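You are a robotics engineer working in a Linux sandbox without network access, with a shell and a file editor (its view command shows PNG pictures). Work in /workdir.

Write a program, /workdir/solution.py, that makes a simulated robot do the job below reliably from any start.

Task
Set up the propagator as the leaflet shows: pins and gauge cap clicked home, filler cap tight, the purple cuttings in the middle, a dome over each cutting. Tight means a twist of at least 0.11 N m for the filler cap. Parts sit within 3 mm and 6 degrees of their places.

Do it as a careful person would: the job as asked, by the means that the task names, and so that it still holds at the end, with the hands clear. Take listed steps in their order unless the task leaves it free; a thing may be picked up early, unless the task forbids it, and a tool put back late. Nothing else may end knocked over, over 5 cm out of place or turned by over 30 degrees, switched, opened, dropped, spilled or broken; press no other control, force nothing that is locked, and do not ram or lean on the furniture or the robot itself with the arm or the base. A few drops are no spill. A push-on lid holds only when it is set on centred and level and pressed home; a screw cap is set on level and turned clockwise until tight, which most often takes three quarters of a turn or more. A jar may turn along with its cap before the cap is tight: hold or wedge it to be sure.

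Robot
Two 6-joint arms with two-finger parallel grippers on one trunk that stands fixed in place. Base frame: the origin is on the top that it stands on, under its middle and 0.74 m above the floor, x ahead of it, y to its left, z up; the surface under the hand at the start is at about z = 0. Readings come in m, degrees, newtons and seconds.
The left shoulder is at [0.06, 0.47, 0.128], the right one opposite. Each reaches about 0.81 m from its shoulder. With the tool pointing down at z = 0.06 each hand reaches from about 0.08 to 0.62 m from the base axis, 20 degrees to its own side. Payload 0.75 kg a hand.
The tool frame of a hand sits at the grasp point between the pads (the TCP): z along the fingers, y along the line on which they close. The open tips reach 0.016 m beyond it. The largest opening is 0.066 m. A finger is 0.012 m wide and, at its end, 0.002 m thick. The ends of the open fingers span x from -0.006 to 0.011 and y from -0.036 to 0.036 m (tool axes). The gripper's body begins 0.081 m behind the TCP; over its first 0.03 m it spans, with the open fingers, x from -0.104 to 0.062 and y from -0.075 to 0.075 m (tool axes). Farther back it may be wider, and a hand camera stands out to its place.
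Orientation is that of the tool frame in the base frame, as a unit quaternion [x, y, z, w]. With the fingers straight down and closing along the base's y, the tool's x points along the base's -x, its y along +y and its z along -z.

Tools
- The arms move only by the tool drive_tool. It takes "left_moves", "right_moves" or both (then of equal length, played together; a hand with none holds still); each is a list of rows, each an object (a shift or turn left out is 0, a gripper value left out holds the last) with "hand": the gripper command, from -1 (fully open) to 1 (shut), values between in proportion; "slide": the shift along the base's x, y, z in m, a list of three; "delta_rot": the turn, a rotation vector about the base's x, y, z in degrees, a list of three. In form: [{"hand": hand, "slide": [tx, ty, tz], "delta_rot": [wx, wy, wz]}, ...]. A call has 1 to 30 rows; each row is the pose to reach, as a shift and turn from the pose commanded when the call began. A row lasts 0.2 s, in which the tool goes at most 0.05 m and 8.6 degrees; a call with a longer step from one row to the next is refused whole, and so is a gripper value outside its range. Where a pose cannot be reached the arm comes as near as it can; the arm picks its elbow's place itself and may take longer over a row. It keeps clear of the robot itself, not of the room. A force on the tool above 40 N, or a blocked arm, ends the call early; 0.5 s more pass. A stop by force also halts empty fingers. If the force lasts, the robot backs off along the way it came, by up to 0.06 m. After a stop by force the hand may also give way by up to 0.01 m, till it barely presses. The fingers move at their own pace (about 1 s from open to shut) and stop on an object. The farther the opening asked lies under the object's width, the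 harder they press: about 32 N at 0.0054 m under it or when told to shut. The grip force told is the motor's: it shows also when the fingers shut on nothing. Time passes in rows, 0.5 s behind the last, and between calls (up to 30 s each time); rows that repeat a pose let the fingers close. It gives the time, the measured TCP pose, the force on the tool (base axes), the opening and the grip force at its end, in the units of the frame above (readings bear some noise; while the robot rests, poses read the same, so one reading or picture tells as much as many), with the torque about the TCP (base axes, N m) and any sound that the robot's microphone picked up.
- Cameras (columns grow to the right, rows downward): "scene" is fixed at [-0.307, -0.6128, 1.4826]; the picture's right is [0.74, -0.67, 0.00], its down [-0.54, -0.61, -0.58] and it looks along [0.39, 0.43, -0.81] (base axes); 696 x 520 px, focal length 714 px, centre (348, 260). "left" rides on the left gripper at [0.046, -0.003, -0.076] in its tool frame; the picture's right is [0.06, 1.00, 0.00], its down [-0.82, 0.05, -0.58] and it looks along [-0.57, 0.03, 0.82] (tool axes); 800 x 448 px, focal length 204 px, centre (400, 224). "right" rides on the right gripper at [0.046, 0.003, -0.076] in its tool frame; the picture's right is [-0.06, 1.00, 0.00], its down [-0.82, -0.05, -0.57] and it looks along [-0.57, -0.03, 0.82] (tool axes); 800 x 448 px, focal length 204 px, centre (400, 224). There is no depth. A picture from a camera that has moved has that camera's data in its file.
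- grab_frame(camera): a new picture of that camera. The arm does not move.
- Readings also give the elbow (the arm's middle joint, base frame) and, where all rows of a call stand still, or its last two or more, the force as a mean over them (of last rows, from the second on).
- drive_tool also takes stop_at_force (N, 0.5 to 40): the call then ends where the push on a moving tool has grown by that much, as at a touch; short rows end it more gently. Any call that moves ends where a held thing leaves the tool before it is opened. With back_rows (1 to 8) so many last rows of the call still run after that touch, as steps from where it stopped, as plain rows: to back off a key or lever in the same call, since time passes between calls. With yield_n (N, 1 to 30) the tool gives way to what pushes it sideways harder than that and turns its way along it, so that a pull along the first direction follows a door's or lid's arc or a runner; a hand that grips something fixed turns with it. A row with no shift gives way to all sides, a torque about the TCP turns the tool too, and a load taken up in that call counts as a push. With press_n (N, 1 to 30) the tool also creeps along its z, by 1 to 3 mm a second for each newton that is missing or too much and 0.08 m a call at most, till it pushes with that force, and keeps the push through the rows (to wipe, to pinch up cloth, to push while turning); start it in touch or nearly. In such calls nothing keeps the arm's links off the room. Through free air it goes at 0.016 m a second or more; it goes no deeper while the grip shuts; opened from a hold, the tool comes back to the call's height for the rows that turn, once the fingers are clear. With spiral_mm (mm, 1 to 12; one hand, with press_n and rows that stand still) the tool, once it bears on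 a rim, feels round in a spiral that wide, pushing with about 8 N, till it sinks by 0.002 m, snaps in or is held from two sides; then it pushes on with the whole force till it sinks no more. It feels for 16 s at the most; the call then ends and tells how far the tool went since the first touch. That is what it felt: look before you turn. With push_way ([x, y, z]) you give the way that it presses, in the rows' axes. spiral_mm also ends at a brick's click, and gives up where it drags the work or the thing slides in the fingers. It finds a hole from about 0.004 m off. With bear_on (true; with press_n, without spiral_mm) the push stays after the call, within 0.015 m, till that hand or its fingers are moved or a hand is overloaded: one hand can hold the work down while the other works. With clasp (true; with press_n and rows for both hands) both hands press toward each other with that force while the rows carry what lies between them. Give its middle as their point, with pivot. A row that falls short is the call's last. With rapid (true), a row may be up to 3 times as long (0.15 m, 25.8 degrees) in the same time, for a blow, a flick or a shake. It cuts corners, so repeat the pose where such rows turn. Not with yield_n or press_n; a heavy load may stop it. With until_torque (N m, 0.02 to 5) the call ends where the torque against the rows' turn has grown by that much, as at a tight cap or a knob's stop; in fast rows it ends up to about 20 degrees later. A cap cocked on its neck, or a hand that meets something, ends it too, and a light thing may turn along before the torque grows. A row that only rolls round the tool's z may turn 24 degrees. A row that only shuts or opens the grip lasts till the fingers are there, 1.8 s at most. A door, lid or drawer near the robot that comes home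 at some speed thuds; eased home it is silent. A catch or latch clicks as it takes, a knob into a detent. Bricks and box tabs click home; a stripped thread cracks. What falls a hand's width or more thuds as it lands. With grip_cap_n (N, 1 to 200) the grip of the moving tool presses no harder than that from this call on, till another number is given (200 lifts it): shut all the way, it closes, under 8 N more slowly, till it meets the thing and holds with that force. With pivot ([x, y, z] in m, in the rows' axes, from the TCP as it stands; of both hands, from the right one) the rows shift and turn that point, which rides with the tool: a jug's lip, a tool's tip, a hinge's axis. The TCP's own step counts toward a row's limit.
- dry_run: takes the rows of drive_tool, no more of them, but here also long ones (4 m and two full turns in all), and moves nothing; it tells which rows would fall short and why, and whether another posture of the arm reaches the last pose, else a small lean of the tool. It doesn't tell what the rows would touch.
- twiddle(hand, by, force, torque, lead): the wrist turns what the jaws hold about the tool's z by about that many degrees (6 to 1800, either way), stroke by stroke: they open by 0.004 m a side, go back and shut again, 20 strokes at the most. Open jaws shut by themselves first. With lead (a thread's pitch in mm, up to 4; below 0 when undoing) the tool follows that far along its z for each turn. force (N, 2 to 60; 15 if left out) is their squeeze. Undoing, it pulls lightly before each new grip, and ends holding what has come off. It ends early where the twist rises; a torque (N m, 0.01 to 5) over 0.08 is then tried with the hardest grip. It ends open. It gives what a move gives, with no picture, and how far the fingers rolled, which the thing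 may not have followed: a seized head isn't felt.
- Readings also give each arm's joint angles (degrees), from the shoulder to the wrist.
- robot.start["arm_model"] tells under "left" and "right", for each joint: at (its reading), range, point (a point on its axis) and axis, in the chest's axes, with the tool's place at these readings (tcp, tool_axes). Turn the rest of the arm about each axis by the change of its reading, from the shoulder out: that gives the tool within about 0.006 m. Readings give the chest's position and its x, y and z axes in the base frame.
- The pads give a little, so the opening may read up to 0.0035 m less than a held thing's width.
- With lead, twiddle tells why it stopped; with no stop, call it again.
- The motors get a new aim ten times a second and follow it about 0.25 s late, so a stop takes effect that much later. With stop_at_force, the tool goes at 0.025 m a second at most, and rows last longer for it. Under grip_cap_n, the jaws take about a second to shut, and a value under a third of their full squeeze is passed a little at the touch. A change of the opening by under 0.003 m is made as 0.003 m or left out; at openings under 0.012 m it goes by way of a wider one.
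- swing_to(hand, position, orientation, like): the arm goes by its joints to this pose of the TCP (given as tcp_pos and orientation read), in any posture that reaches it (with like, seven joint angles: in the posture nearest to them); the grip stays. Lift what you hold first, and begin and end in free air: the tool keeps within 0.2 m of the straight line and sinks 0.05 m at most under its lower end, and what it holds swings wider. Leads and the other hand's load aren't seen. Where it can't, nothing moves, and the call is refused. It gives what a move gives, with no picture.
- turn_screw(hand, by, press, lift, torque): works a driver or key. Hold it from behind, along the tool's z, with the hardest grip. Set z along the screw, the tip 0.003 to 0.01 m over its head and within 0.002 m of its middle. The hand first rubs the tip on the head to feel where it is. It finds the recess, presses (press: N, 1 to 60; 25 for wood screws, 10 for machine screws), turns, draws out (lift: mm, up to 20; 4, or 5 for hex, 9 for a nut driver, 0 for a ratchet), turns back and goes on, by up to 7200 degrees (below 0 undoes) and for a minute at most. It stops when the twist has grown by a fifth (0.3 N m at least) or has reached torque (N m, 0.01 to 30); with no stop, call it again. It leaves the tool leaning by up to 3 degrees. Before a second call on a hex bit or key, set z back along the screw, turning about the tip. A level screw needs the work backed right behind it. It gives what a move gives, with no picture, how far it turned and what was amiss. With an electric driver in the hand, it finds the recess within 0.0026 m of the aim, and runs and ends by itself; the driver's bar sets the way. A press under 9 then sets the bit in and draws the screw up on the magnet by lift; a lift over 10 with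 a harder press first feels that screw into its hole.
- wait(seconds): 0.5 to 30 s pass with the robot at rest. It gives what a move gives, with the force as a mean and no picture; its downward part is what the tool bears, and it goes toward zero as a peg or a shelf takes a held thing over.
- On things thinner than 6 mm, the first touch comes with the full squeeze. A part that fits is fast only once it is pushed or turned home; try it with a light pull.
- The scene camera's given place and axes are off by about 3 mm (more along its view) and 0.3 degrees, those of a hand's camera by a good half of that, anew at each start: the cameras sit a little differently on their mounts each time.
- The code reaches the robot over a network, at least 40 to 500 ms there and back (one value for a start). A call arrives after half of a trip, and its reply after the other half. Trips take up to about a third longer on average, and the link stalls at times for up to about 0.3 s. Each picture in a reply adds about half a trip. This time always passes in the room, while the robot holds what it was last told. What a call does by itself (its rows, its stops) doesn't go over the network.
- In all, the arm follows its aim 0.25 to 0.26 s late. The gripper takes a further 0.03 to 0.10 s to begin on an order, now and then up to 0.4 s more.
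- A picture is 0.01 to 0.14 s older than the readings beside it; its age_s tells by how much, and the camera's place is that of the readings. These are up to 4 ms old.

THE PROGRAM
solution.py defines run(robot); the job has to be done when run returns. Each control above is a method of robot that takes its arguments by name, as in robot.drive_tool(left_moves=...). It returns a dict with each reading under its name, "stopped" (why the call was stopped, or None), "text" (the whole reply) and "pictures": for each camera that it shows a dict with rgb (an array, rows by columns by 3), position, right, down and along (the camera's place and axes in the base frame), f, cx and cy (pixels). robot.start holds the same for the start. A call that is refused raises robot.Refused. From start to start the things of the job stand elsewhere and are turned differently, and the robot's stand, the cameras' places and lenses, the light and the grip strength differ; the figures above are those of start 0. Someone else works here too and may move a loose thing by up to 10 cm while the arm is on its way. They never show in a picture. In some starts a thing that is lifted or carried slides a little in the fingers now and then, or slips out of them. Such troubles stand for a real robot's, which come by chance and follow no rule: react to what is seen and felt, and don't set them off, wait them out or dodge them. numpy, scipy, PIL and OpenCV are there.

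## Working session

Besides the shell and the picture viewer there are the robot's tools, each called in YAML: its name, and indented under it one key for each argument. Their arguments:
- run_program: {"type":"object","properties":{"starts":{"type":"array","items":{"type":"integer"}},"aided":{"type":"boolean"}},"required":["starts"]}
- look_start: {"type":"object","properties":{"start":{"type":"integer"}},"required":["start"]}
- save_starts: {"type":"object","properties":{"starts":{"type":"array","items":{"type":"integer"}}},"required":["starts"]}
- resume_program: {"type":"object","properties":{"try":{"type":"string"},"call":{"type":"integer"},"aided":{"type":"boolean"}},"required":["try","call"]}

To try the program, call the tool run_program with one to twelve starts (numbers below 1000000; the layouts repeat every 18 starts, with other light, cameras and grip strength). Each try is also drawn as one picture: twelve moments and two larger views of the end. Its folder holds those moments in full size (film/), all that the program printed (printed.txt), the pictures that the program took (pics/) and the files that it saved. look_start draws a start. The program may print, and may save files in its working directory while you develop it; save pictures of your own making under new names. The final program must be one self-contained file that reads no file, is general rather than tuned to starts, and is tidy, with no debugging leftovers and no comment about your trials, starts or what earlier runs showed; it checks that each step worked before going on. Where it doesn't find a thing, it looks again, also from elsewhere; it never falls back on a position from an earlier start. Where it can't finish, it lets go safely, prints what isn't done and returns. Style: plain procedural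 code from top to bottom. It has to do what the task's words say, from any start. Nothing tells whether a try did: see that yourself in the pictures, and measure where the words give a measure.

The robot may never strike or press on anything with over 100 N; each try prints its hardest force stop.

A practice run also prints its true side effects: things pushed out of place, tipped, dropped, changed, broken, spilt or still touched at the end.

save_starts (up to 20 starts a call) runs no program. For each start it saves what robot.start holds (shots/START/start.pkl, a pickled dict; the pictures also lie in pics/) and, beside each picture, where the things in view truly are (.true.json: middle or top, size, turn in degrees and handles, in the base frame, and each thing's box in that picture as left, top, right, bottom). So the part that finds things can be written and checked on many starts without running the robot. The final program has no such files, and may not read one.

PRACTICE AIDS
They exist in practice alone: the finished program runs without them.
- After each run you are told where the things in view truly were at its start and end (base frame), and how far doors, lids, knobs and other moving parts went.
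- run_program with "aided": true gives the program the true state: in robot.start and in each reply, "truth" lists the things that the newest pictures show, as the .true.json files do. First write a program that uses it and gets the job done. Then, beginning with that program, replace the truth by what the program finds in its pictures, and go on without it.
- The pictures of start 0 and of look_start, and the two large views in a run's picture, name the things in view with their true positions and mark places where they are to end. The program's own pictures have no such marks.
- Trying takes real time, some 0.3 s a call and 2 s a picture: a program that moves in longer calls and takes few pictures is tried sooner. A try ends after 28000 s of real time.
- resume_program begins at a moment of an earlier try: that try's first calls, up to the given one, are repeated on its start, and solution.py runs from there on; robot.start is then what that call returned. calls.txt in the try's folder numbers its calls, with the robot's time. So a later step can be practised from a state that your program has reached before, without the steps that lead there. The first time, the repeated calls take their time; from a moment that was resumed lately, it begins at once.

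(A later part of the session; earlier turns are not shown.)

```bash
cd /workdir; cat src/f_job.py
```

```text
# ---------------------------------------------------------------- looking round

# The tool's x, y, z, yaw and lean for a round of pictures of the whole table.
SURVEY = {
    'right': [(0.25, 0, 0.22, 90, 15), (0.3, -0.05, 0.2, 45, 20), (0.27, -0.05, 0.24, 0, 0), (0.15, -0.14, 0.22, 0, -10),
              (0.12, -0.22, 0.18, 75, 0), (0.18, -0.2, 0.2, 120, 0), (0.33, -0.25, 0.2, 90, 0), (0.48, -0.2, 0.19, 150, 0),
              (0.42, -0.08, 0.2, 70, 15), (0.38, -0.14, 0.2, 0, 0), (0.46, -0.2, 0.2, 0, 15), (0.42, -0.3, 0.2, -20, 10)],
    'left': [(0.27, 0.2, 0.2, 0, 0), (0.16, 0.2, 0.22, 0, -10), (0.2, 0.17, 0.2, -90, 0), (0.32, 0.1, 0.18, -60, 15),
             (0.38, 0.2, 0.22, 0, 0), (0.46, 0.22, 0.2, 0, 15), (0.36, 0.3, 0.2, -100, 0), (0.1, 0.2, 0.18, 0, 0),
             (0.14, 0.24, 0.18, -180, 0), (0.26, 0.33, 0.18, -140, -10), (0.3, 0.45, 0.22, -90, 0),
             (0.28, 0.6, 0.18, -90, 0), (0.45, 0.6, 0.18, -90, 0), (0.43, 0.5, 0.22, 0, 0), (0.28, 0.52, 0.22, 0, 0),
             (0.35, 0.5, 0.2, 80, 0)]}


def pictures_from(hand, tools):
    views = []
    make_way_for(hand)
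    grip(hand, MAX_OPENING)
    for tool in tools:
        while clearance(height_maps(), apply(tool, gripper_points(MAX_OPENING))) < 20 * MM and tool[2, 3] < 0.3:
            tool = shifted(tool, UP * 0.02)
        try:
            travel(hand, tool)
        except Setback:
            pass
        views.append(look(hand))
    return views


def survey(turned=0):
    return [view for hand, stations in SURVEY.items() for view in pictures_from(
        hand, [pose((x, y, z), tool_axes(yaw + turned, lean)) for x, y, z, yaw, lean in stations])]


def look_around(spot):
    """Pictures of one spot from several sides."""
    hand = min(HANDS, key=lambda hand: norm(spot - SHOULDER[hand]))
    tools = [within_reach(hand, pose([*(spot - 0.05 * turn(UP * yaw * DEG)[:, 0])[:2], 0.17], tool_axes(yaw)))
             for yaw in range(-180, 180, 20)]
    tools = sorted([(joints_for(hand, tool)[5], k, tool) for k, tool in enumerate(tools)
                    if joints_for(hand, tool) is not None and abs(joints_for(hand, tool)[5]) < 150 * DEG
                    and norm(tool[:2, 3] - SHOULDER[hand][:2]) > 0.17 and norm(tool[:2, 3]) > 0.15])
    return pictures_from(hand, [tool for _, _, tool in tools[::len(tools) // 4 + 1]]) if tools else []


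def sight(view, part, *doubts, least=0.5):
    """Find a part in a view, allowing in turn for each of these doubts about its pose. The best fit is kept."""
    start, best, slots = remember(), (least, None), part['slots']
    for k, sigma in enumerate(doubts[:1] + doubts):
        loosen(slots, sigma)
        spread = world['cov'][np.ix_(slots, slots)] + 1e-10 * np.eye(6)
        share, change = match(view, part, rough=k > 0) or 0, (world['mean'] - start[0])[slots]
        merit = share - 0.05 * k - 0.01 * max(change @ np.linalg.solve(spread, change) - 9, 0)
        if merit > best[0]:
            best = merit, remember()
        recall(start)
        if best[0] > 0.9 - 0.05 * k:
            break
    if best[1]:
        recall(best[1])
    return bool(best[1])


def forget(part):
    world['parts'] = [other for other in world['parts'] if other is not part]


def still_there(part, views):
    nearest, memory = clearest_views(part, views, 3), remember()
    shares = [match(view, part, least=2) for view in nearest]
    recall(memory)
    shares = [share for share in shares if share is not None]
    return len(shares) < 2 or max(shares) > 0.35


def search(kind, suspect=None, turned=0):
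    """Look again: round the last known place of a part that gave trouble, or else all over the table."""
    spot = middle(suspect) if suspect else None
    views = look_around(spot) if suspect else survey(turned)
    for part in world['parts']:
        if part is suspect or not part['done'] and (not suspect or norm(middle(part) - spot) < 0.15) \
                and not still_there(part, views):
            forget(part)
    known = len(world['parts'])
    find_parts(views, missing_kinds(), spot, [(kind, part_pose(suspect), doubt(2, 2, 3, 3))] if suspect else [])
    for part in world['parts'][known:]:
        for view in clearest_views(part, views, 4):
            begin_view(view)
            match(view, part, (2, 1.5), least=0.5)
        around = np.hypot(TABLE_X[:, None] - middle(part)[0], TABLE_Y - middle(part)[1]) < RADIUS[part['kind']] + 15 * MM
        world['room'][around] = np.minimum(world['room'][around], RACK_HEIGHT * in_rack(part['kind'], own_pose(part)))


def find_base():
    """If the trough has been lost from sight: find it, or the deck on it, at its new place."""
    if world['base lost']:
        base = (placed('deck') + placed('trough'))[0]
        old, views = part_pose(base), look_around(middle(base))
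        found = [try_sighting(*sighting, views) for sighting in sightings(views, [base['kind']], middle(base), old[2, 3])
                 if sighting[1][:3, 0] @ old[:3, 0] > 0]
        quality, frame = max(found + [(0.0, old)], key=lambda entry: entry[0])
        require(quality > 0.3, 'the trough is not to be seen')
        set_part(base, frame, doubt(2, 0.05, 0.1, 1))
        watch_base(clearest_views(base, views, 1)[0])


# ---------------------------------------------------------------- taking and setting down

# For each kind (mm): how well it is lined up, how far above its final place it counts as in, and where it is let go.
FIT = {'deck': (1.0, 3.5, 0.5), 'pin': (0.6, 17.5, 9), 'filler cap': (0.7, 8, 3), 'tube': (0.6, 47, 1.5),
       'float': (0.8, 65, 2), 'gauge cap': (0.6, 6.5, 3), 'pot': (1.5, 6, 1), 'cutting': (1.5, 8, 3), 'dome': (0.9, 5.5, 1)}
# How far a part may be seen from its final place: sideways and upwards (mm), and in tilt (degrees).
LIMITS = np.array([2.5, 2.5, 5])
# The rise in torque over that of the free thread at which the filler cap counts as tight (N m).
TIGHT = 0.16


def placed(kind):
    return [part for part in of_kind(kind) if part['done']]


def site_pose(site):
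    """Where the leaflet wants a part: on the trough for the deck, and on the deck for everything else."""
    kind, along, height = site[:3]
    return part_pose(placed('trough' if kind == 'deck' else 'deck')[0]) @ pose([along * MM, 0, height * MM])


def watch_base(view):
    """Measure the trough again, or the deck once that is on it; all that is in place goes along with it."""
    base = (placed('deck') + placed('trough'))[0]
    world['base lost'] = not sight(view, base, doubt(0.3, 0.05, 0.02, 0.1), doubt(5, 0.1, 0.05, 2),
                                   least=0.45 if base['kind'] == 'deck' else 0.6)
    require(not world['base lost'], 'the trough has moved')
    for part in world['parts']:
        if part['done'] and part is not base:
            frame = site_pose(part['site']) if 'site' in part else shifted(part_pose(base), -UP * base['site'][2] * MM)
            set_part(part, frame, doubt(0.5, 0.5, 0.5, 1))


def grip_doubt(part, across, along, pivot):
    """How a held part may be off: across the pads and along its own axis (mm), and pivoted between them (degrees)."""
    held = own_pose(part)
    turns = jacobian(apply(held, UP * HOLD[part['kind']][0] * MM), np.eye(3), held[:3, 3])
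    shifts = np.column_stack([np.diag([across, across / 3, across]), held[:3, 2] * along]) * MM
    return np.hstack([np.vstack([shifts, 0 * shifts]), turns * [across * 0.7, pivot, across * 0.7] * DEG])


def sight_held(view, part):
    doubts = [grip_doubt(part, *sizes) for sizes in ((0.1, 0.1, 0.2), (0.7, 2.5, 6), (2, 5, 18))]
    return view['opening'] > HOLD[part['kind']][1] * MM / 2 and sight(view, part, *doubts, least=0.35)


def leaves_in_hand(view, part, half):
    """A patch of the picture around the leaves of a held cutting, bright where they are."""
    centre = project(view, camera_pose(view), apply(pose_in_view(part, view), UP * 0.066))[0]
    return cv2.getRectSubPix(cv2.GaussianBlur(likeness(view, 'leaf'), (0, 0), 2), (2 * half, 2 * half), centre.tolist())


def check_held(view, part):
    """A cutting's dark plug shows too poorly in the fingers, so its leaves have to be where they were at the grip."""
    if part['kind'] == 'cutting':
        fits = cv2.matchTemplate(leaves_in_hand(view, part, 85), part['leaves'], cv2.TM_CCOEFF_NORMED)
        _, fit, _, corner = cv2.minMaxLoc(fits)
        require(fit > 0.55 and norm(np.array(corner) - 30) < 10, 'the cutting has slipped')
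    else:
        require(sight_held(view, part), f'the {part["kind"]} is not in the fingers')


def take_hold(hand, part, take):
    kind = part['kind']
    _, width, squeeze = HOLD[kind]
    tilted = part_pose(part)[2, 2] < 0.85
    doubts = [doubt(across, 0.05, 0.05, across * (2 if tilted else 0.3)) for across in (0.5, 4)]

    def tool():
        return squared(part) @ take

    hover = apply(part_pose(part), hull_points(kind))[:, 2].max() - apply(tool(), UP * TIP)[2] + 15 * MM
    grip(hand, width * MM + SPARE_OPENING)
    travel(hand, shifted(tool(), UP * hover))
    require(sight(look(hand), part, *doubts), f'the {kind} is not where it was')
    settle(hand, shifted(tool(), UP * (hover - 8 * MM)), 2 * MM, (0, 0))
    require(descend(hand, shifted(tool(), UP * 2.5 * MM)), f'the fingers do not get down to the {kind}')
    require(sight(look(hand), part, *doubts, least=0.4), f'the {kind} has moved')
    for higher in (0, 2 * MM):
        grip(hand, width * MM + SPARE_OPENING)
        settle(hand, shifted(tool(), UP * higher), 1.3 * MM, [0] * 6, upright=1)
        excess = grip(hand, 0, squeeze) / MM - width
        if excess < 2:
            break
    require(-(10 if kind == 'cutting' else 4.5) < excess < 2, f'the fingers missed the {kind}')
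    held = inverse(tool_pose(hand)) @ part_pose(part)
    part['origin'] = part_pose(part), tool_pose(hand)
    set_part(part, shifted(held, [0, -apply(held, UP * HOLD[kind][0] * MM)[1], 0]), np.zeros(6), hand)
    loosen(part['slots'], grip_doubt(part, 0.6, 0.3, 2))
    if kind == 'cutting':
        part['leaves'] = leaves_in_hand(look(hand), part, 55)


def pick(hand, part, take):
    take_hold(hand, part, take)
    rise(hand, 0.04 if in_rack(part['kind'], part['origin'][0]) else 0.025, 0.01)
    check_held(look(hand), part)


def holding_at(part, frame, axes):
    """The tool's pose, turned about like these axes, that brings a held part to this pose."""
    held = own_pose(part)
    if part['kind'] == 'deck':
        return frame @ inverse(held)
    axes = turn(np.cross(axes @ held[:3, 2], frame[:3, 2])) @ axes
    return pose(frame[:3, 3] - axes @ held[:3, 3], axes)


def let_go(hand, part, frame):
    kind = part['kind']
    grip(hand, HOLD[kind][1] * MM + SPARE_OPENING)
    set_part(part, frame, doubt(0.7, 0.5, 1, 0.5))
    rise(hand, apply(frame, hull_points(kind))[:, 2].max() - apply(tool_pose(hand), UP * TIP)[2] + 30 * MM, 0.01)


def set_aside(hand, part, place, put):
    """Set the held part down on the table, or back in its rack."""
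    gap = 0.035 if in_rack(part['kind'], place) else 0.012
    travel(hand, shifted(holding_at(part, place, put[:3, :3]), UP * gap))
    sight_held(look(hand), part)
    put = holding_at(part, place, put[:3, :3])
    settle(hand, shifted(put, UP * (gap - 6 * MM)), 1 * MM)
    descend(hand, put)
    let_go(hand, part, place)


# ---------------------------------------------------------------- putting together

def watch_both(hand, part):
    view = look(hand)
    check_held(view, part)
    if placed('deck'):
        watch_base(view)


def is_in(part, site):
    off = inverse(site_pose(site)) @ part_pose(part)
    return norm(off[:2, 3]) < 3.5 * MM and off[2, 3] < FIT[part['kind']][1] * MM and off[2, 2] > np.cos(8 * DEG)


def line_up(hand, part, site, put, gap):
    """Hold the part this far over its final place, and correct by eye until it is in line."""
    within = FIT[part['kind']][0] * MM
    for attempt in range(5):
        watch_both(hand, part)
        tool = shifted(holding_at(part, site_pose(site), put[:3, :3]), UP * gap)
        off = shifted(site_pose(site), UP * gap)[:3, 3] - part_pose(part)[:3, 3]
        turned = norm(twist_to(tool_pose(hand), tool)[3:]) / (0.5 if site[0] == 'deck' else 2)
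        if norm(off[:2]) < within * (1 + 0.2 * attempt) and abs(off[2]) < 3.5 * MM and turned < DEG:
            return
        settle(hand, tool, 0.9 * within, (4, 2, 0.5, -1))


def lower(hand, part, site, put, gap):
    descend(hand, shifted(holding_at(part, site_pose(site), put[:3, :3]), UP * gap))


def insert(hand, part, site, put):
    """Bring the held part into its site, as far as it goes without force."""
    kind = part['kind']
    _, inside, release = np.array(FIT[kind]) * MM
    gaps = np.array(GAPS[kind]) * MM
    if kind == 'deck':
        travel(hand, shifted(put, UP * 0.08 - put[:3, 0] * 0.035))
        watch_base(look(hand))
    travel(hand, shifted(holding_at(part, site_pose(site), put[:3, :3]), UP * (gaps[0] + 8 * MM)))
    for gap in gaps[:-1]:
        line_up(hand, part, site, put, gap)
        lower(hand, part, site, put, gaps[-1] + 2 * MM)
    for _ in range(4):
        line_up(hand, part, site, put, gaps[-1])
        lower(hand, part, site, put, max(release, inside - 5 * MM))
        watch_both(hand, part)
        if is_in(part, site):
            if inside - 5 * MM > release:
                lower(hand, part, site, put, release)
            return
        rise(hand, site_pose(site)[2, 3] + gaps[-1] + 2 * MM - part_pose(part)[2, 3], 0.01)
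    raise Setback(f'the {kind} does not go in')


def screw_tight(hand, part, site):
    """Turn the cap down in quarter turns that keep clear of the pin, until the torque has risen well over the goal.
    A push from above holds the trough on the table."""
    home, torques = holding_at(part, site_pose(site), tool_pose(hand)[:3, :3]), []
    for _ in range(14):
        push(hand, shifted(home, UP * (tool_pose(hand)[2, 3] - home[2, 3] - 1 * MM)), 5)
        for _ in range(9):
            torques.append(roll(hand, 10 * DEG))
            if len(torques) > 1 and min(torques[-2:]) > np.clip(np.percentile(torques, 30), 0.05, 0.15) + TIGHT:
                return
        move(hand, tool_pose(hand), free=False)
        grip(hand, HOLD['filler cap'][1] * MM + 8 * MM)
        settle(hand, shifted(home, UP * max(tool_pose(hand)[2, 3] - home[2, 3], 0)), 1 * MM)
        require(grip(hand, 0) > 0.025, 'the filler cap has come off')
    let_go(hand, part, site_pose(site))
    raise Setback('the filler cap does not get tight')


def fingertips_over(part, last_hand):
    """The hand and the tool's pose with which the shut fingertips rest on top of a part."""
    kind, maps = part['kind'], height_maps(part)
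    top = shifted(squared(part), UP * (HEIGHT[kind] - HOLD[kind][0] * MM + TIP - PINCH[2]))
    ways = [(cost + abs(lean) / 15 + (hand != last_hand), hand, yaw, lean)
            for (hand, _), found in ways_to_hold(kind, top, maps, 0.02).items() for cost, yaw, lean in found[:2]]
    for _, hand, yaw, lean in sorted(ways):
        make_way_for(hand)
        if can_go(hand, top @ grasp(kind, yaw, lean)):
            return hand, top[:3, :3] @ tool_axes(yaw, lean)
    raise Setback(f'no hand gets to the {kind}')


def click_home(hand, part, site):
    """Push on the part's top with the shut fingertips, harder and harder until it snaps in."""
    hand, axes = fingertips_over(part, hand)

    def touching(frame):
        return pose(apply(frame, UP * HEIGHT[part['kind']]) - axes @ [PINCH[0], 0, TIP], axes)

    grip(hand, 0)
    travel(hand, shifted(touching(part_pose(part)), UP * 0.02))
    watch_base(look(hand))
    above = max(part_pose(part)[2, 3] - site_pose(site)[2, 3], 0) + 5 * MM
    settle(hand, shifted(touching(site_pose(site)), UP * above), 1 * MM, (3, 1.5, 0))
    move(hand, touching(site_pose(site)), 0.004, free=False)
    try:
        for force in range(6, 40, 5):
            if not world['snapped']:
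                push(hand, touching(site_pose(site)), force)
    except Setback:
        pass
    set_part(part, site_pose(site), doubt(0.7, 0.5, 1, 0.5))
    rise(hand, 0.03)
    return hand


def sits_right(part, site):
    off = inverse(site_pose(site)) @ part_pose(part)
    return (np.array([norm(off[:2, 3]) / MM, abs(off[2, 3]) / MM, np.arccos(min(off[2, 2], 1)) / DEG]) < LIMITS).all()


def inspect(hand, part, site):
    """See that a part which has been let go is in its place. From above, a cutting shows only its leaves."""
    grip(hand, MAX_OPENING)
    view = look(hand)
    if placed('deck'):
        watch_base(view)
    if part['kind'] == 'cutting':
        seen = leaf_shares(part, [view])[0 if part['purple'] else 1] > 0.5
    else:
        seen = sight(view, part, doubt(0.3, 0.5, 0.3, 0.2), doubt(0.7, 4, 1.5, 0.5), doubt(4, 4, 5, 2), least=0.4)
    require(seen and sits_right(part, site), f'the {part["kind"]} does not sit right')


def bring(part, site):
    """One go at a part. Returns whether it is in its place, or has only been set aside for another grasp."""
    kind, clicks = part['kind'], part['kind'] in ('pin', 'gauge cap')
    if not clicks and kind != 'filler cap' and sits_right(part, site):
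        return True
    hand, take, put, place = plan_transfer(part, site_pose(site))
    if kind == 'filler cap' and is_in(part, site):
        take_hold(hand, part, inverse(squared(part)) @ put)
    elif not (clicks and is_in(part, site)):
        pick(hand, part, take)
        if place is not None:
            set_aside(hand, part, place, put)
            return False
        world['snapped'] = False
        insert(hand, part, site, put)
    if kind == 'filler cap':
        screw_tight(hand, part, site)
    if part['hand']:
        let_go(hand, part, part_pose(part) if clicks else site_pose(site))
    for _ in range(2):
        if clicks and not world['snapped']:
            hand = click_home(hand, part, site)
    inspect(hand, part, site)
    if clicks and not world['snapped']:
        print(f'the {kind} is pressed right down, but no snap was heard')
    return True


def free_hands():
    """Put back whatever is still held, and lift both hands clear."""
    for part in [part for part in world['parts'] if part['hand']]:
        hand, tool, places = part['hand'], tool_pose(part['hand']), [part['origin']]
        if part['kind'] == 'cutting' and part_pose(part)[2, 2] > 0.85:
            places = [(place, tool) for place in resting_places(part, height_maps())
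                      if comfortable(joints_for(hand, holding_at(part, place, tool[:3, :3])))] + places
        try:
            require(world['reply'][hand + '_width'] > HOLD[part['kind']][1] * MM / 2, 'it has slipped out')
            set_aside(hand, part, *places[0])
        except Setback:
            set_part(part, part_pose(part), doubt(5, 5, 5, 5))
    for hand in HANDS:
        if tool_pose(hand)[2, 3] < 0.2:
            grip(hand, min(world['reply'][hand + '_width'] + 8 * MM, MAX_OPENING))
            rise(hand, 0.06, 0.01)


def install(site):
    """Bring a part to its site, starting over after each setback. Returns whether it is there."""
    kind, suspect, searches, known = site[0], None, 0, len(of_kind(site[0]))
    for _ in range(12):
        try:
            if suspect:
                free_hands()
                find_base()
                search(kind, suspect)
                suspect = None
            parts = [part for part in of_kind(kind) if not part['done'] and part['purple'] == ('purple' in site)]
            if not parts or len(of_kind(kind)) < known:
                if searches == 2:
                    break
                searches += 1
                search(kind, turned=25 * searches)
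                continue
            suspect = min(parts, key=lambda part: norm(middle(part) - site_pose(site)[:3, 3]))
            if bring(suspect, site):
                suspect.update(done=True, site=site)
                return True
            suspect = None
        except Setback as trouble:
            print(f'{trouble}; trying again')
    return False


# The leaflet's steps: the kind of part, its place along the deck and the height of its foot (mm).
SITES = ([('deck', 0, 52)] + [('pin', x, -6.2) for x in PIN_X]
         + [('filler cap', NECK_X, 15.5), ('tube', TUBE_X, -36.2), ('float', TUBE_X, -34.2), ('gauge cap', TUBE_X, 27.8)]
         + [('pot', x, -10.2) for x in POT_X]
         + [('cutting', x, -8.2, colour) for x, colour in zip(POT_X, ('green', 'purple', 'purple', 'green'))]
         + [('dome', x, 18.6) for x in POT_X])


def prepare(robot):
    """Look over the table until the deck and the trough are found."""
    for turned in (0, 25, -25):
        reset_world()
        world.update(robot=robot, room=np.zeros((len(TABLE_X), len(TABLE_Y))), arms={}, snapped=False)
        world['base lost'] = False
        call('wait', seconds=0.5)
        for hand in HANDS:
            regain_aim(hand)
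        understand(survey(turned))
        if of_kind('deck') and of_kind('trough'):
            of_kind('trough')[0]['done'] = True
            return
    raise Setback('the deck and the trough are not to be found')


def open_sites():
    return [site for site in SITES if not any(part.get('site') == site and part['done'] for part in world['parts'])]


def assemble():
    for site in open_sites():
        require(install(site), f'the {site[0]} cannot be put in its place')


def withdraw():
    for step in (free_hands, lambda: make_way_for('left'), lambda: make_way_for('right')):
        try:
            step()
        except Setback as trouble:
            print(trouble)


def run(robot):
    try:
        prepare(robot)
        assemble()
    except Setback as trouble:
        print(trouble)
    withdraw()
    print('not done: ' + ', '.join(site[0] for site in open_sites()) if open_sites() else 'the propagator is set up')
```

```bash
cd /workdir; ls; ls dev; cat mk.sh sm.sh o.sh; wc dev/*.py; cat dev/E.py dev/show.py
```

```text
dev
mk.sh
o.sh
pics
runs
shots
sm.sh
solution.py
src
start0
v
E.py
base0.py
ctl0.py
dims.json
dims.pkl
dims.py
expA.py
expB.py
expC.py
feat.py
fing.py
fit1.py
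fr.py
fr2.py
fr3.py
geo0.py
kin.py
kin0.py
plot.py
s0.py
sfm.py
shim.py
show.py
sub.py
t1.py
t10.py
t11.py
t12.py
t13.py
t14.py
t15.py
t16.py
t17.py
t18.py
t19.py
t2.py
t20.py
t21.py
t22.py
t23.py
t3.py
t4.py
t5.py
t6.py
t7.py
t8.py
t9.py
trace.py
tx.py
util.py
x_cap.py
x_push.py
#!/bin/bash
# mk.sh [python lines]  -> dev solution.py
cd /workdir; cat src/[a-z]_*.py dev/shim.py dev/trace.py > solution.py; for l in "$@"; do echo "$l" >> solution.py; done; python -c "import ast;ast.parse(open('solution.py').read())"
#!/bin/bash
# sm.sh RUN : one-screen summary of each start of a run
for d in /workdir/runs/$1*/; do echo "#### $(basename $d) $(grep -c '^== INSTALL' $d/out.txt) sites; last: $(grep '^== INSTALL' $d/out.txt | tail -1 | cut -c11-40) $(grep -o "MISSING.*" $d/out.txt | head -1) $(grep '^cpu' $d/out.txt | tail -1)"; grep "^!!\|REFUSED\|Error\|drive_tool\]\|swing_to\]\|BLOCKED\|LEG" $d/out.txt | grep -v "heard: snap$" | cut -c1-${W:-130} | head -${2:-8}; done
#!/bin/bash
# o.sh RUN [first line] [count]
cat /workdir/runs/$1*/out.txt | grep -v "^PARTS\|^CHECK\|^cpu\|^end_sh\|^    \+[~^a-z]" | cut -c1-${W:-330} | tail -n +${2:-1} | head -${3:-110}
   48   147  2908 dev/E.py
   34   104  1620 dev/base0.py
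   84   232  4482 dev/ctl0.py
   86   253  6153 dev/dims.py
   26    67  1417 dev/expA.py
   12    28   968 dev/expB.py
   14    35   891 dev/expC.py
   32    75  1689 dev/feat.py
   21    41  1609 dev/fing.py
   37   108  1820 dev/fit1.py
   20    75  1054 dev/fr.py
   16    65   957 dev/fr2.py
   33    96  1687 dev/fr3.py
   26    62  1970 dev/geo0.py
   31    64  1544 dev/kin.py
   30    64  1381 dev/kin0.py
   22    67  1269 dev/plot.py
   32   112  2125 dev/s0.py
   81   238  4922 dev/sfm.py
   49   176  2327 dev/shim.py
   18   106  1513 dev/show.py
   10    34   463 dev/sub.py
    9    19   335 dev/t1.py
   14    60   877 dev/t10.py
   15    59   919 dev/t11.py
   14    62   924 dev/t12.py
   11    37   714 dev/t13.py
    9    29   617 dev/t14.py
    8    14   459 dev/t15.py
   19    58  1382 dev/t16.py
   22    77  1376 dev/t17.py
   17    56  1278 dev/t18.py
   11    33   721 dev/t19.py
   35    94  1905 dev/t2.py
    8    23   415 dev/t20.py
    9    21   699 dev/t21.py
   15    42  1023 dev/t22.py
   20    78  1514 dev/t23.py
   11    35   731 dev/t3.py
   18    38  1138 dev/t4.py
   28   104  1578 dev/t5.py
    5    31   313 dev/t6.py
   30   104  1747 dev/t7.py
   16    98  1653 dev/t8.py
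   33    75  2040 dev/t9.py
   76   241  4397 dev/trace.py
   11    68   780 dev/tx.py
   23    82  1119 dev/util.py
   14    34  1093 dev/x_cap.py
   14    29   753 dev/x_push.py
 1277  3950 77269 total
import sys,os,time
from util import load,sheet,pickle,glob,json
for f in sorted(glob.glob('/workdir/src/[a-z]_*.py')): exec(compile(open(f).read(),f,'exec'))
np.set_printoptions(suppress=True,linewidth=200,precision=2)
def bright(im,v): return (255*np.clip(im/v['white']*.8,0,1)**.8).astype(np.uint8)
def overlay(view,edges,size=400,offs=None,box=None):
    u=edges['pixels']
    if len(u)==0: return np.zeros((size,size,3),np.uint8)
    c=(u.min(0)+u.max(0))/2;r=(u.max(0)-u.min(0)).max()/2+8
    if box is not None: c,r=box
    S=size/2/r;M=np.array([[S,0,size/2-S*c[0]],[0,S,size/2-S*c[1]]])
    im=bright(cv2.warpAffine(view['rgb'],M,(size,size),flags=cv2.INTER_CUBIC),view)
    for k,(p,n,i) in enumerate(zip(u,edges['normals'],edges['inside'])):
        q=p*S+M[:,2];col=(255,255,0) if i=='' else (0,255,255) if i in('ring','clear') else (255,0,255)
        cv2.circle(im,tuple(np.round(q*16).astype(int)),20,col,-1,cv2.LINE_AA,4)
    return im
KIND={'propagator trough':'trough','propagator deck':'deck','wick pot':'pot','green cutting':'cutting','purple cutting':'cutting','plant dome':'dome','gauge tube':'tube','gauge float':'float'}
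def truth_frame(t): return pose([*t['centre'][:2],t['foot_top_z'][0]],turn(UP*t['yaw']*DEG))
def lying(c,yaw,kind): 
    R=turn(UP*yaw*DEG)@turn([0,np.pi/2,0]);return pose(np.array([c[0],c[1],RADIUS[kind]])-R[:,2]*HEIGHT[kind]/2,R)
def views_of(run):
    L,P=load('/workdir/runs/'+run);return L,[make_view(p['cam'],p,p['state']) if p['cam']!='scene' else None for p in P]
def loadw(run):
    w,V,L=pickle.load(open('/tmp/w_%s.pkl'%run,'rb'));world.clear();world.update(w)
    T={}
    for n,kw,r in L:
        for t in r.get('truth') or []: T[(t['name'],tuple(t['centre']))]=t
    return V,L,list(T.values())
def crops(V,point,n=4,size=220,rad=.06,colour=None,part=None):
    point=np.array(point,float);out=[]
    c=[]
    for v in V:
        C=camera_pose(v);u,d=project(v,C,point[None])
        if d[0]>.02 and sample(v['free'],u)[0]: c.append((norm(point-C[:3,3]),len(c),v,u[0],d[0]))
    for _,_,v,u,d in sorted(c)[:n]:
        r=rad*v['f']/d;S=size/2/r;M=np.array([[S,0,size/2-S*u[0]],[0,S,size/2-S*u[1]]])
        if part is not None: im=overlay(v,part_edges(part,v),size,box=(u,r))
        elif colour: im=np.dstack([(255*np.clip(cv2.warpAffine(likeness(v,colour),M,(size,size)),0,1)).astype(np.uint8)]*3)
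        else: im=bright(cv2.warpAffine(v['rgb'],M,(size,size),flags=cv2.INTER_CUBIC),v)
        out.append(im)
    return out+[np.zeros((size,size,3),np.uint8)]*(n-len(out))
def loaddev(run):
    D=pickle.load(open(glob.glob('/workdir/runs/%s*/dev.pkl'%run)[0],'rb'))
    for v,s,n in D['views']: v['rgb']=cv2.imdecode(v['rgb'],1)[:,:,::-1].copy();v['free']=cv2.imdecode(v['free'],0)
    return D
def restore(s):
    world.clear();world.update(pickle.loads(s));world['cache']={}
    if world.get('room') is not None: world['room']=world['room']*1e-3
from E import *
# show.py RUN cols size  v[:kind[:radius_mm]] ...   (kind '-' = no overlay)
D=loaddev(sys.argv[1]);cols=int(sys.argv[2]);size=int(sys.argv[3]);ims=[]
for a in sys.argv[4:]:
    a=a.split(':');n=int(a[0]);v=D['views'][n][0];s=D['views'][n][1] or next((x[1] for x in D['views'][n::-1] if x[1]),None) or list(D['cps'].values())[0];restore(s)
    kinds=a[1].replace('_',' ').split(',') if len(a)>1 else [];C=camera_pose(v);T=true_tool(v['hand'],v['joints'])
    ps=[p for p in world['parts'] if p['kind'] in kinds and p['hand'] in(None,v['hand'])]
    if len(a)>2:
        c=project(v,C,apply(pose_in_view(([p for p in ps if p['hand']] or [min([p for p in ps if p['kind']==kinds[0]],key=lambda p:norm(middle(p)-T[:3,3]))])[0],v),[[0,0,float(a[3][1:] or 0)*MM]]) if len(a)>3 and a[3][0]=='f' else apply(T,[PINCH+[0,0,float(a[3])*MM if len(a)>3 else 0]]))[0][0];r=float(a[2]);W=H=size;S=size/2/r
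    else: c=np.array([400,224]);S=size/800;W,H=size,int(448*S)
    M=np.array([[S,0,W/2-S*c[0]],[0,S,H/2-S*c[1]]]);im=bright(cv2.warpAffine(v["rgb"],M,(W,H),flags=cv2.INTER_CUBIC)*float(os.environ.get("G",1)),v)
    for p in ps:
        e=part_edges(p,v)
        if not len(e['pixels']): continue
        off,cl=edge_offsets(v,e,1.5)
        for u,o,k in zip(e['pixels'],off,cl): cv2.circle(im,tuple(np.round((u*S+M[:,2])*16).astype(int)),18,(0,255,0) if k>.5 and abs(o)<1 else (255,0,255),-1,cv2.LINE_AA,4)
    cv2.putText(im,a[0],(3,15),0,.5,(255,255,0));ims.append(im)
sheet(ims,cols,'/workdir/v/a.png')
```

```bash
cd /workdir; cat dev/shim.py dev/trace.py dev/tx.py dev/sub.py dev/t5.py dev/t6.py dev/util.py; ls runs | tail -12; ls runs/026_start3 | head -20
```

```text
# ======== dev shim
import pickle, time, traceback, os
LOG=[];OUT=[]
def say(*a): OUT.append(' '.join(str(np.round(x,2)) if isinstance(x,(np.ndarray,float)) else str(x) for x in a))
np.set_printoptions(suppress=True,linewidth=200)
_call=call
def call(name,**kw):
    try: r=_call(name,**kw)
    except Setback as e: say('   REFUSED',str(e)[:200]);raise
    rr={k:v for k,v in r.items() if k!='pictures'}
    LOG.append((name,kw,rr))
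    extra=[l for l in r['text'].split('\n') if l and not l.startswith(('time','left_','right_','chest','left joints','right joints','taken','every row is in','stops so far'))]
    if extra: say('   [%d %s]'%(CALL0+len(LOG)-1,name),' | '.join(extra)[:330])
    return r
CALL0=0
VIEWS=[]
def snapshot(): return pickle.dumps({k:v for k,v in world.items() if k not in('robot','cache','room','reply','views','maps')})
_look=look
def look(hand):
    v=_look(hand);close_view();v['n']=len(VIEWS);VIEWS.append([v,None,CALL0+len(LOG)-1]);return v
def close_view(): pass
_match=match
QUIET=[0]
def match(view,part=None,*a,**k):
    s=_match(view,part,*a,**k)
    if not QUIET[0] and 'n' in view and view['n']<len(VIEWS) and VIEWS[view['n']][0] is view: VIEWS[view['n']][1]=snapshot()
    return s
def quiet(name):
    f=globals()[name]
    def g(*a,**k):
        QUIET[0]+=1;t=time.process_time()
        try: return f(*a,**k)
        finally: QUIET[0]-=1;say('cpu',name,time.process_time()-t) if not QUIET[0] else 0
    globals()[name]=g
for n in ('understand','find_parts'): quiet(n)
def checkpoint(tag):
    n=CALL0+len(LOG)-1;say('CHECKPOINT',tag,n)
    w={k:v for k,v in world.items() if k not in('robot','cache','reply','views','maps')};w['room']=None if w['room'] is None else (w['room']*1e3).astype(np.int16)
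    CPS[n]=pickle.dumps(w)
CPS={}
def dump():
    vs=[(dict(v,rgb=cv2.imencode('.jpg',v['rgb'][:,:,::-1],[1,98,cv2.IMWRITE_JPEG_SAMPLING_FACTOR,cv2.IMWRITE_JPEG_SAMPLING_FACTOR_444])[1],free=cv2.imencode('.png',v['free'])[1]),s,n) for v,s,n in VIEWS]
    pickle.dump(dict(log=LOG,views=vs,cps=CPS,moves=MOVES),open('dev.pkl','wb'));open('out.txt','w').write('\n'.join(OUT)+'\n')
def fix_racked():
    for p in world['parts']:
        F=own_pose(p)
        if p['kind']=='cutting' and not p['done'] and F[2,2]>.9: set_part(p,pose([*F[:2,3],.005*(abs(F[1,3]-.43)<.01)]),doubt(1,.3,1,1))
def pp(p):
    F=part_pose(p);return '%s@%s'%(p['kind'],np.round(middle(p)*1e3).astype(int))+(' ax%s'%np.round(F[:3,2],2) if F[2,2]<.99 else '')
def wrap(name,before=None,after=None):
    f=globals()[name]
    def g(*a,**k):
        if before: before(*a,**k)
        r=f(*a,**k)
        if after: after(r,*a,**k)
        return r
    globals()[name]=g
def now(): return CALL0+len(LOG)-1
def toolstr(T): return 'yaw%d tilt%d'%(np.arctan2(-T[0,1],T[1,1])/DEG,np.arccos(-T[2,2])/DEG)
SH=[]
_m2=match
def match(view,part=None,*a,**k):
    s=_m2(view,part,*a,**k);SH.append(-1 if s is None else round(float(s),2));return s
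def s0(view,part,*a,**k): SH.clear();s0.p=own_pose(part)
def s1(r,view,part,*a,**k):
    d=twist_to(s0.p,own_pose(part));VIEWS[view['n']][1]=snapshot()
    if VERBOSE or not r or max(SH)<.6 or norm(d[:3])>.0015 or norm(d[3:])>2*DEG: say('  v%d'%view['n'],'held' if part['hand'] else 'see',part['kind'],SH,'' if r else 'FAIL',np.round(d[:3]*1e3,1),np.round(d[3:]/DEG,1))
wrap('sight',s0,s1)
wrap('understand',None,lambda r,v:say('PARTS',*['%s q%.2f;'%(pp(p),p['quality']) for p in world['parts']],'MISSING',missing_kinds()))
wrap('end_share',None,lambda r,*a:say('end_share',r))
wrap('search',lambda *a,**k:say('SEARCH',now(),'v%d'%len(VIEWS),a[0],k),lambda r,*a,**k:say('  after search',[pp(p) for p in world['parts'] if p['kind']==a[0]],missing_kinds()))
wrap('plan_transfer',None,lambda r,p,g:say('PLAN',now(),'v%d'%len(VIEWS),pp(p),r[0],'take',toolstr(squared(p)@r[1]),'put',toolstr(r[2]),'via %s'%np.round(r[3][:3,3],3) if r[3] is not None else ''))
wrap('grip',None,lambda r,h,w,*a:say('  shut',r*1e3,world['reply'][h+'_grip_force']) if w==0 else 0)
wrap('lower',None,lambda r,h,p,s,put,gap:say('  lower',gap*1e3,'off',(inverse(site_pose(s))@part_pose(p))[:3,3]*1e3))
wrap('line_up',None,lambda r,h,p,s,put,gap:say('  lined',now(),'v%d'%(len(VIEWS)-1),(inverse(site_pose(s))@part_pose(p))[:3,3]*1e3))
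def mf(p,s):
    o=inverse(site_pose(s))@part_pose(p);return np.array([norm(o[:2,3])*1e3,o[2,3]*1e3,np.arccos(min(o[2,2],1))/DEG])
wrap('inspect',None,lambda r,h,p,s:say('  MISFIT',now(),'v%d'%(len(VIEWS)-1),p['kind'],mf(p,s),leaf_shares(p,[VIEWS[-1][0]]) if p['kind']=='cutting' else ''))
wrap('descend',None,lambda r,h,t:r or say('  BLOCKED',now(),world['reply'][h+'_wrist_force']))
def lv(view,part):
    if part['kind']=='cutting':
        _,fit,_,c=cv2.minMaxLoc(cv2.matchTemplate(leaves_in_hand(view,part,85),part['leaves'],cv2.TM_CCOEFF_NORMED));VIEWS[view['n']][1]=snapshot()
        if VERBOSE or fit<.8 or norm(np.array(c)-30)>3: say('  v%d leaves'%view['n'],fit,np.array(c)-30)
wrap('check_held',lv)
wrap('push',None,lambda r,h,t,f:say('  push',now(),f,world['reply'][h+'_wrist_force'],(tool_pose(h)[:3,3]-t[:3,3])*1e3,toolstr(tool_pose(h))))
wrap('install',lambda s:(checkpoint(s),say('== INSTALL',s)))
MOVES=[]
_print=print
def print(*a): say('!!',now(),'v%d'%(len(VIEWS)-1),*a)
TQ=[]
wrap('roll',None,lambda r,*a:TQ.append(r))
wrap('screw_tight',None,lambda r,*a:say('  screwed',len(TQ),np.round(np.percentile(TQ,30),2),TQ[-6:]))
RESUME=None
VERBOSE=0
STOP=None
def run(robot):
    global CALL0
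    LOG.append(('start',{},{}));t=time.process_time()
    try:
        if RESUME:
            CALL0=RESUME[1];world.update(pickle.loads(pickle.load(open(glob.glob('/workdir/runs/%s*/dev.pkl'%RESUME[0])[0],'rb'))['cps'][CALL0]))
            world.update(robot=robot,reply=robot.start,cache={},snapped=False,room=world['room']*1e-3);world['base lost']=False;call('wait',seconds=.5)
        else: prepare(robot)
        if STOP: del SITES[STOP:]
        assemble();withdraw();_print('ALL DONE')
    except Setback as e: print(e);withdraw()
    except Exception: say(traceback.format_exc());_print(traceback.format_exc()[-120:])
    checkpoint('end');say('cpu',time.process_time()-t);dump()
import glob

def legcheck(r,hand,goal):
    if r is None or not CHECKLEGS: return
    maps=height_maps();pts=np.vstack([gripper_points(world['reply'][hand+'_width'])]+[apply(own_pose(p),hull_points(p['kind'])) for p in world['parts'] if p['hand']==hand])
    c=[min(clearance(maps,apply(true_tool(hand,j),pts),0.) for j in leg[1:]) for leg in r]
    if c and min(c)<0: say('  LEG',now(),hand,np.array(c)*1e3)
CHECKLEGS=0
_travel=travel
def travel(hand,goal):
    global CHECKLEGS
    CHECKLEGS=1
    try: _travel(hand,goal)
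    finally: CHECKLEGS=0
wrap('route',None,legcheck)
import pickle,glob,sys,numpy as np
# tx.py RUN call0 from to : compact replies
D=pickle.load(open(glob.glob('/workdir/runs/%s*/dev.pkl'%sys.argv[1])[0],'rb'));c0=int(sys.argv[2])
h='right'
for a in sys.argv[3:]:
  lo,hi=(a.split('-')*2)[:2]
  for i in range(int(lo),int(hi)+1):
    n,kw,r=D['log'][i-c0]
    if n in('grab_frame','dry_run'): continue
    h=kw.get('hand') or ('left' if 'left_moves' in kw else 'right' if 'right_moves' in kw else h)
    print(i,n,h[0],{k:v for k,v in kw.items() if 'moves' not in k and k not in('position','orientation','hand','push_way')},'t',r['time'],r[h+'_tcp_pos'],r[h+'_orientation'],'F',r[h+'_wrist_force'],'M',r[h+'_torque'],'w',r[h+'_width'],[ (k,v) for k,v in r.items() if not k.startswith(('left','right','chest','time','text')) and v])
def sub(f,a,b,n=1):
    p='/workdir/src/'+f+'.py' if '/' not in f else f
    import glob
    if '/' not in f: p=glob.glob('/workdir/src/%s*.py'%f)[0]
    s=open(p).read();assert s.count(a)>=1,(f,a)
    assert n!=1 or s.count(a)==1,('many',f,a)
    open(p,'w').write(s.replace(a,b))
def between(f,a,b,new):
    import glob
    p=glob.glob('/workdir/src/%s*.py'%f)[0];s=open(p).read();i=s.index(a);j=s.index(b,i) if b else len(s);open(p,'w').write(s[:i]+new+s[j:])
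from E import *
def check(L):
    T={}
    for n,kw,r in L:
        for t in r.get('truth') or []: T[(t['name'],tuple(t['centre']))]=t
    o=[]
    for p in world['parts']:
        c=[t for t in T.values() if KIND.get(t['name'])==p['kind']];m=middle(p);F=part_pose(p)
        if c:
            t=min(c,key=lambda t:norm(t['centre']-m));e=(m-t['centre'])*1e3
            o.append('%s%s q%.2f e(%.1f %.1f %.1f)'%(p['kind'],'' if p['purple']==('purple' in t['name']) else ' WRONGCOLOUR',p['quality'],*e)+(' yaw %.1f'%((np.arctan2(F[1,0],F[0,0])/DEG-t['yaw']+180)%360-180) if p['kind'] in('deck','trough') else ''))
        else: o.append('%s q%.2f at %s ax %s'%(p['kind'],p['quality'],np.round(m*1e3),F[:3,2]))
    print('; '.join(o),'MISSING',missing_kinds())
def roomimg(h=None):
    h=(world['room'] if h is None else h)*1e3;im=cv2.applyColorMap(np.clip(h*1.5,0,255).astype(np.uint8),cv2.COLORMAP_JET)[:,:,::-1];im[h==0]=255
    im=im[::-1,::-1].copy()
    for p in world['parts']:
        if p['hand']: continue
        q=apply(part_pose(p),hull_points(p['kind']))
        cv2.polylines(im,[cv2.convexHull(np.c_[(TABLE_Y[-1]-q[:,1])/CELL,(TABLE_X[-1]-q[:,0])/CELL].astype(np.int32))],True,(0,0,0))
    return im
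if __name__=='__main__':
    ims=[]
    for run in sys.argv[1:]:
        reset_world();L,V=views_of(run);V=[v for v in V[3:] if v];t=time.time();understand(V);print(run,round(time.time()-t));check(L)
        for h in HANDS: print(h,arm_values(h,OFFSET)/DEG,arm_values(h,FLEX)/DEG,arm_values(h,MOUNT)*1e3)
        ims.append(roomimg())
    sheet(ims,2,'../v/a.png')
from t5 import *
# calibrate once and store
for run in sys.argv[1:]:
    reset_world();L,V=views_of(run);V=[v for v in V[3:] if v];understand(V);print(run);check(L)
    world['cache']={};pickle.dump((dict(world),V,[(n,kw,{k:v for k,v in r.items() if k=='truth'}) for n,kw,r in L]),open('/tmp/w_%s.pkl'%run,'wb'))
import numpy as np, pickle, cv2, glob, json
from scipy.spatial.transform import Rotation as Rot
def load(run):
    L=pickle.load(open(run+'/log.pkl','rb'))
    out=[];last=None
    for n,kw,r in L:
        if 'left_tcp_pos' in r: last=r
        for c,p in r.get('pictures',{}).items():
            p=dict(p)
            if isinstance(p['rgb'],bytes): p['rgb']=cv2.imdecode(np.frombuffer(p['rgb'],np.uint8),1)[:,:,::-1].copy()
            p['cam']=c; p['state']=last; p['truth']=r.get('truth'); p['reply']=r
            out.append(p)
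    return L,out
def sheet(ims,cols,path,gain=1.0,scale=1.0,rgb=True):
    ims=[cv2.resize(i,None,fx=scale,fy=scale,interpolation=cv2.INTER_AREA if scale<1 else cv2.INTER_CUBIC) if scale!=1 else i for i in ims]
    H=max(i.shape[0] for i in ims);W=max(i.shape[1] for i in ims)
    rows=(len(ims)+cols-1)//cols
    m=np.zeros((rows*H,cols*W,3),np.uint8)
    for k,i in enumerate(ims):
        if i.ndim==2: i=np.dstack([i]*3)
        m[k//cols*H:k//cols*H+i.shape[0],k%cols*W:k%cols*W+i.shape[1]]=i
    m=cv2.convertScaleAbs(m,alpha=gain)
    cv2.imwrite(path,m[:,:,::-1] if rgb else m)
020_start0
021_start0
022_start0
023_start0
024_start0
025_start0
026_start1
026_start2
026_start3
026_start4
026_start5
026_start8
calls.txt
dev.pkl
film
film.png
out.txt
pics
printed.txt
solution.py
```

```bash
cd /workdir; export OPENBLAS_NUM_THREADS=1; for s in 1 2 3 4 5 8; do echo "### $s"; W=200 ./o.sh 026_start$s 1 14; done; head -30 runs/026_start3/printed.txt
```

```text
### 1
== INSTALL ('deck', 0, 52)
PLAN 93 v28 deck@[249 142   6] left take yaw0 tilt0 put yaw-3 tilt0 
  v28 see deck [0.72, 0.82, 0.82]  [-1.4  0.9  0. ] [0.  0.  0.1]
  shut 18.6 33.2
  v31 see trough [0.75, 0.75, 0.86]  [ 2.3  8.2 -0. ] [ 0.  -0.  -0.1]
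  lined 118 v33 [ 0.08  0.18 14.  ]
  lower 0.5 off [0.58 0.52 0.79]
  MISFIT 126 v35 deck [1.43 0.31 0.22] 
== INSTALL ('pin', -166, -6.2)
PLAN 128 v36 pin@[125  42   6] ax[-0.97 -0.25 -0.04] left take yaw14 tilt2 put yaw-29 tilt0 via [0.12  0.109 0.008]
  v36 see pin [0.33, 0.91, 0.9]  [-2.3  3.3 -0.2] [-0.1  0.5  0.1]
  shut 15.4 32.6
PLAN 152 v40 pin@[104 118   8] ax[-0.87  0.5   0.  ] left take yaw150 tilt40 put yaw-108 tilt49 
  v40 see pin [0.27, 0.92, 0.83]  [ 3.6  5.4 -1.1] [-0.4 -0.7 -1.2]
### 2
== INSTALL ('deck', 0, 52)
PLAN 93 v28 deck@[189 126   6] left take yaw2 tilt0 put yaw2 tilt0 
  v28 see deck [0.27, 0.43, 0.37] FAIL [0. 0. 0.] [0. 0. 0.]
!! 97 v28 the deck is not where it was; trying again
SEARCH 99 v29 deck {}
  after search ['deck@[188 124   9]'] []
PLAN 114 v33 deck@[188 124   9] left take yaw2 tilt0 put yaw2 tilt0 
  v33 see deck [0.65, 0.73, 0.72]  [-1.1  1.3  0.4] [ 0.1 -0.  -0. ]
  shut 18.7 26.2
  lined 143 v38 [0.48 0.6  9.66]
  lower 0.5 off [-0.32 -0.63 -0.15]
  v40 see deck [0.78, 0.57, 0.54, 0.54]  [-0.1  0.2 -2.3] [-0.2 -0.3  0. ]
  MISFIT 151 v40 deck [ 0.29 -2.26  0.33] 
== INSTALL ('pin', -166, -6.2)
### 3
== INSTALL ('deck', 0, 52)
PLAN 93 v28 deck@[208 198   6] left take yaw-1 tilt0 put yaw3 tilt0 
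  v28 see deck [0.76, 0.59, 0.62]  [-1.2  1.1  0.1] [ 0. -0. -0.]
  shut 18.7 32.7
  lined 119 v33 [-0.57  0.47 12.72]
  lower 0.5 off [ 0.73 -0.21  1.7 ]
  MISFIT 127 v35 deck [1.53 0.18 0.99] 
== INSTALL ('pin', -166, -6.2)
!! 127 v35 there is no clear grasp on the pin; trying again
SEARCH 129 v36 pin {}
  after search ['pin@[ 744 -281    8] ax[ 0.2  -0.98  0.02]', 'pin@[ 77 161   0] ax[-0.15 -0.99 -0.04]'] []
!! 139 v38 there is no clear grasp on the pin; trying again
SEARCH 141 v39 pin {}
  after search ['pin@[ 744 -281    8] ax[ 0.2  -0.98  0.02]', 'pin@[ 77 161   0] ax[-0.15 -0.99 -0.04]'] []
### 4
== INSTALL ('deck', 0, 52)
PLAN 93 v28 deck@[249 130   6] left take yaw-3 tilt0 put yaw0 tilt0 
  v28 see deck [0.3, 0.51, 0.78]  [-3.   3.5  0.1] [ 0.  -0.  -0.1]
  shut 18.7 28.9
  lined 118 v33 [-0.73 -0.21 13.44]
  lower 0.5 off [0.74 1.16 3.09]
  v35 see deck [0.32, 0.82, 0.83, 0.83]  [ 2. -2.  3.] [-1.7 -8.7 -0.1]
!! 126 v35 the deck does not sit right; trying again
SEARCH 128 v36 deck {}
  after search ['deck@[348 107  68] ax[-0.15  0.02  0.99]'] []
PLAN 143 v40 deck@[348 107  68] ax[-0.15  0.02  0.99] left take yaw0 tilt8 put yaw0 tilt0 
  v40 see deck [0.84, 0.83, 0.84]  [-1.   1.4  0.1] [ 0.1 -0.  -0.1]
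  shut 18.7 28.4
  lined 168 v45 [-0.64  0.1  12.63]
### 5
== INSTALL ('deck', 0, 52)
PLAN 93 v28 deck@[235 156   6] left take yaw177 tilt0 put yaw-3 tilt0 
  v28 see deck [0.65, 0.78, 0.65]  [-1.5  1.   0. ] [-0. -0. -0.]
  shut 18.6 28.8
  v30 held deck [0.39, 0.81, 0.81, 0.81]  [-1.5 -0.   0.1] [-0.4  0.3 -0.2]
  lined 121 v33 [ 0.3  -0.37 12.82]
  lower 0.5 off [0.25 0.93 1.42]
  v35 see deck [0.78, 0.78, 0.5, 0.59]  [2.5 1.1 1.9] [ 0.5 -8.1 -0.2]
!! 129 v35 the deck does not sit right; trying again
SEARCH 131 v36 deck {}
  after search ['deck@[352 134  62] ax[-0.15  0.01  0.99]'] []
PLAN 146 v40 deck@[352 134  62] ax[-0.15  0.01  0.99] left take yaw-3 tilt8 put yaw-3 tilt0 
  shut 18.6 28.3
  lined 171 v45 [-0.22  0.26 13.84]
### 8
== INSTALL ('deck', 0, 52)
PLAN 93 v28 deck@[189 141   5] left take yaw0 tilt0 put yaw5 tilt0 
  v28 see deck [0.79, 0.64, 0.58]  [-0.9  1.2  0.1] [0. 0. 0.]
  shut 18.6 27.5
  v31 see trough [0.74, 0.74, 0.88]  [ 2.2 -6.5  0. ] [-0. -0.  0.]
  lined 119 v33 [-0.75 -0.21 13.7 ]
  lower 0.5 off [-0.51 -0.51  0.38]
  v35 see deck [0.66, 0.57, 0.56, 0.56]  [-0.8  0.  -1.5] [-1.   0.9  0.2]
  MISFIT 127 v35 deck [ 0.84 -1.47  1.31] 
== INSTALL ('pin', -166, -6.2)
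   [128 dry_run] left hand would fall short: row 18 (row 18: the arm would meet the robot's body; short by 0.015 m and 0.0 degrees; no clear posture reaches the last pose from here; it does with the t
PLAN 131 v36 pin@[87  0  7] ax[ 0.63  0.78 -0.03] right take yaw-128 tilt1 put yaw0 tilt0 via [ 0.208 -0.024  0.008]
  v36 see pin [0.3, 0.76, 0.83]  [-3.   1.1 -0.1] [-0.   0.   0.2]
  shut 15.4 27.7
```

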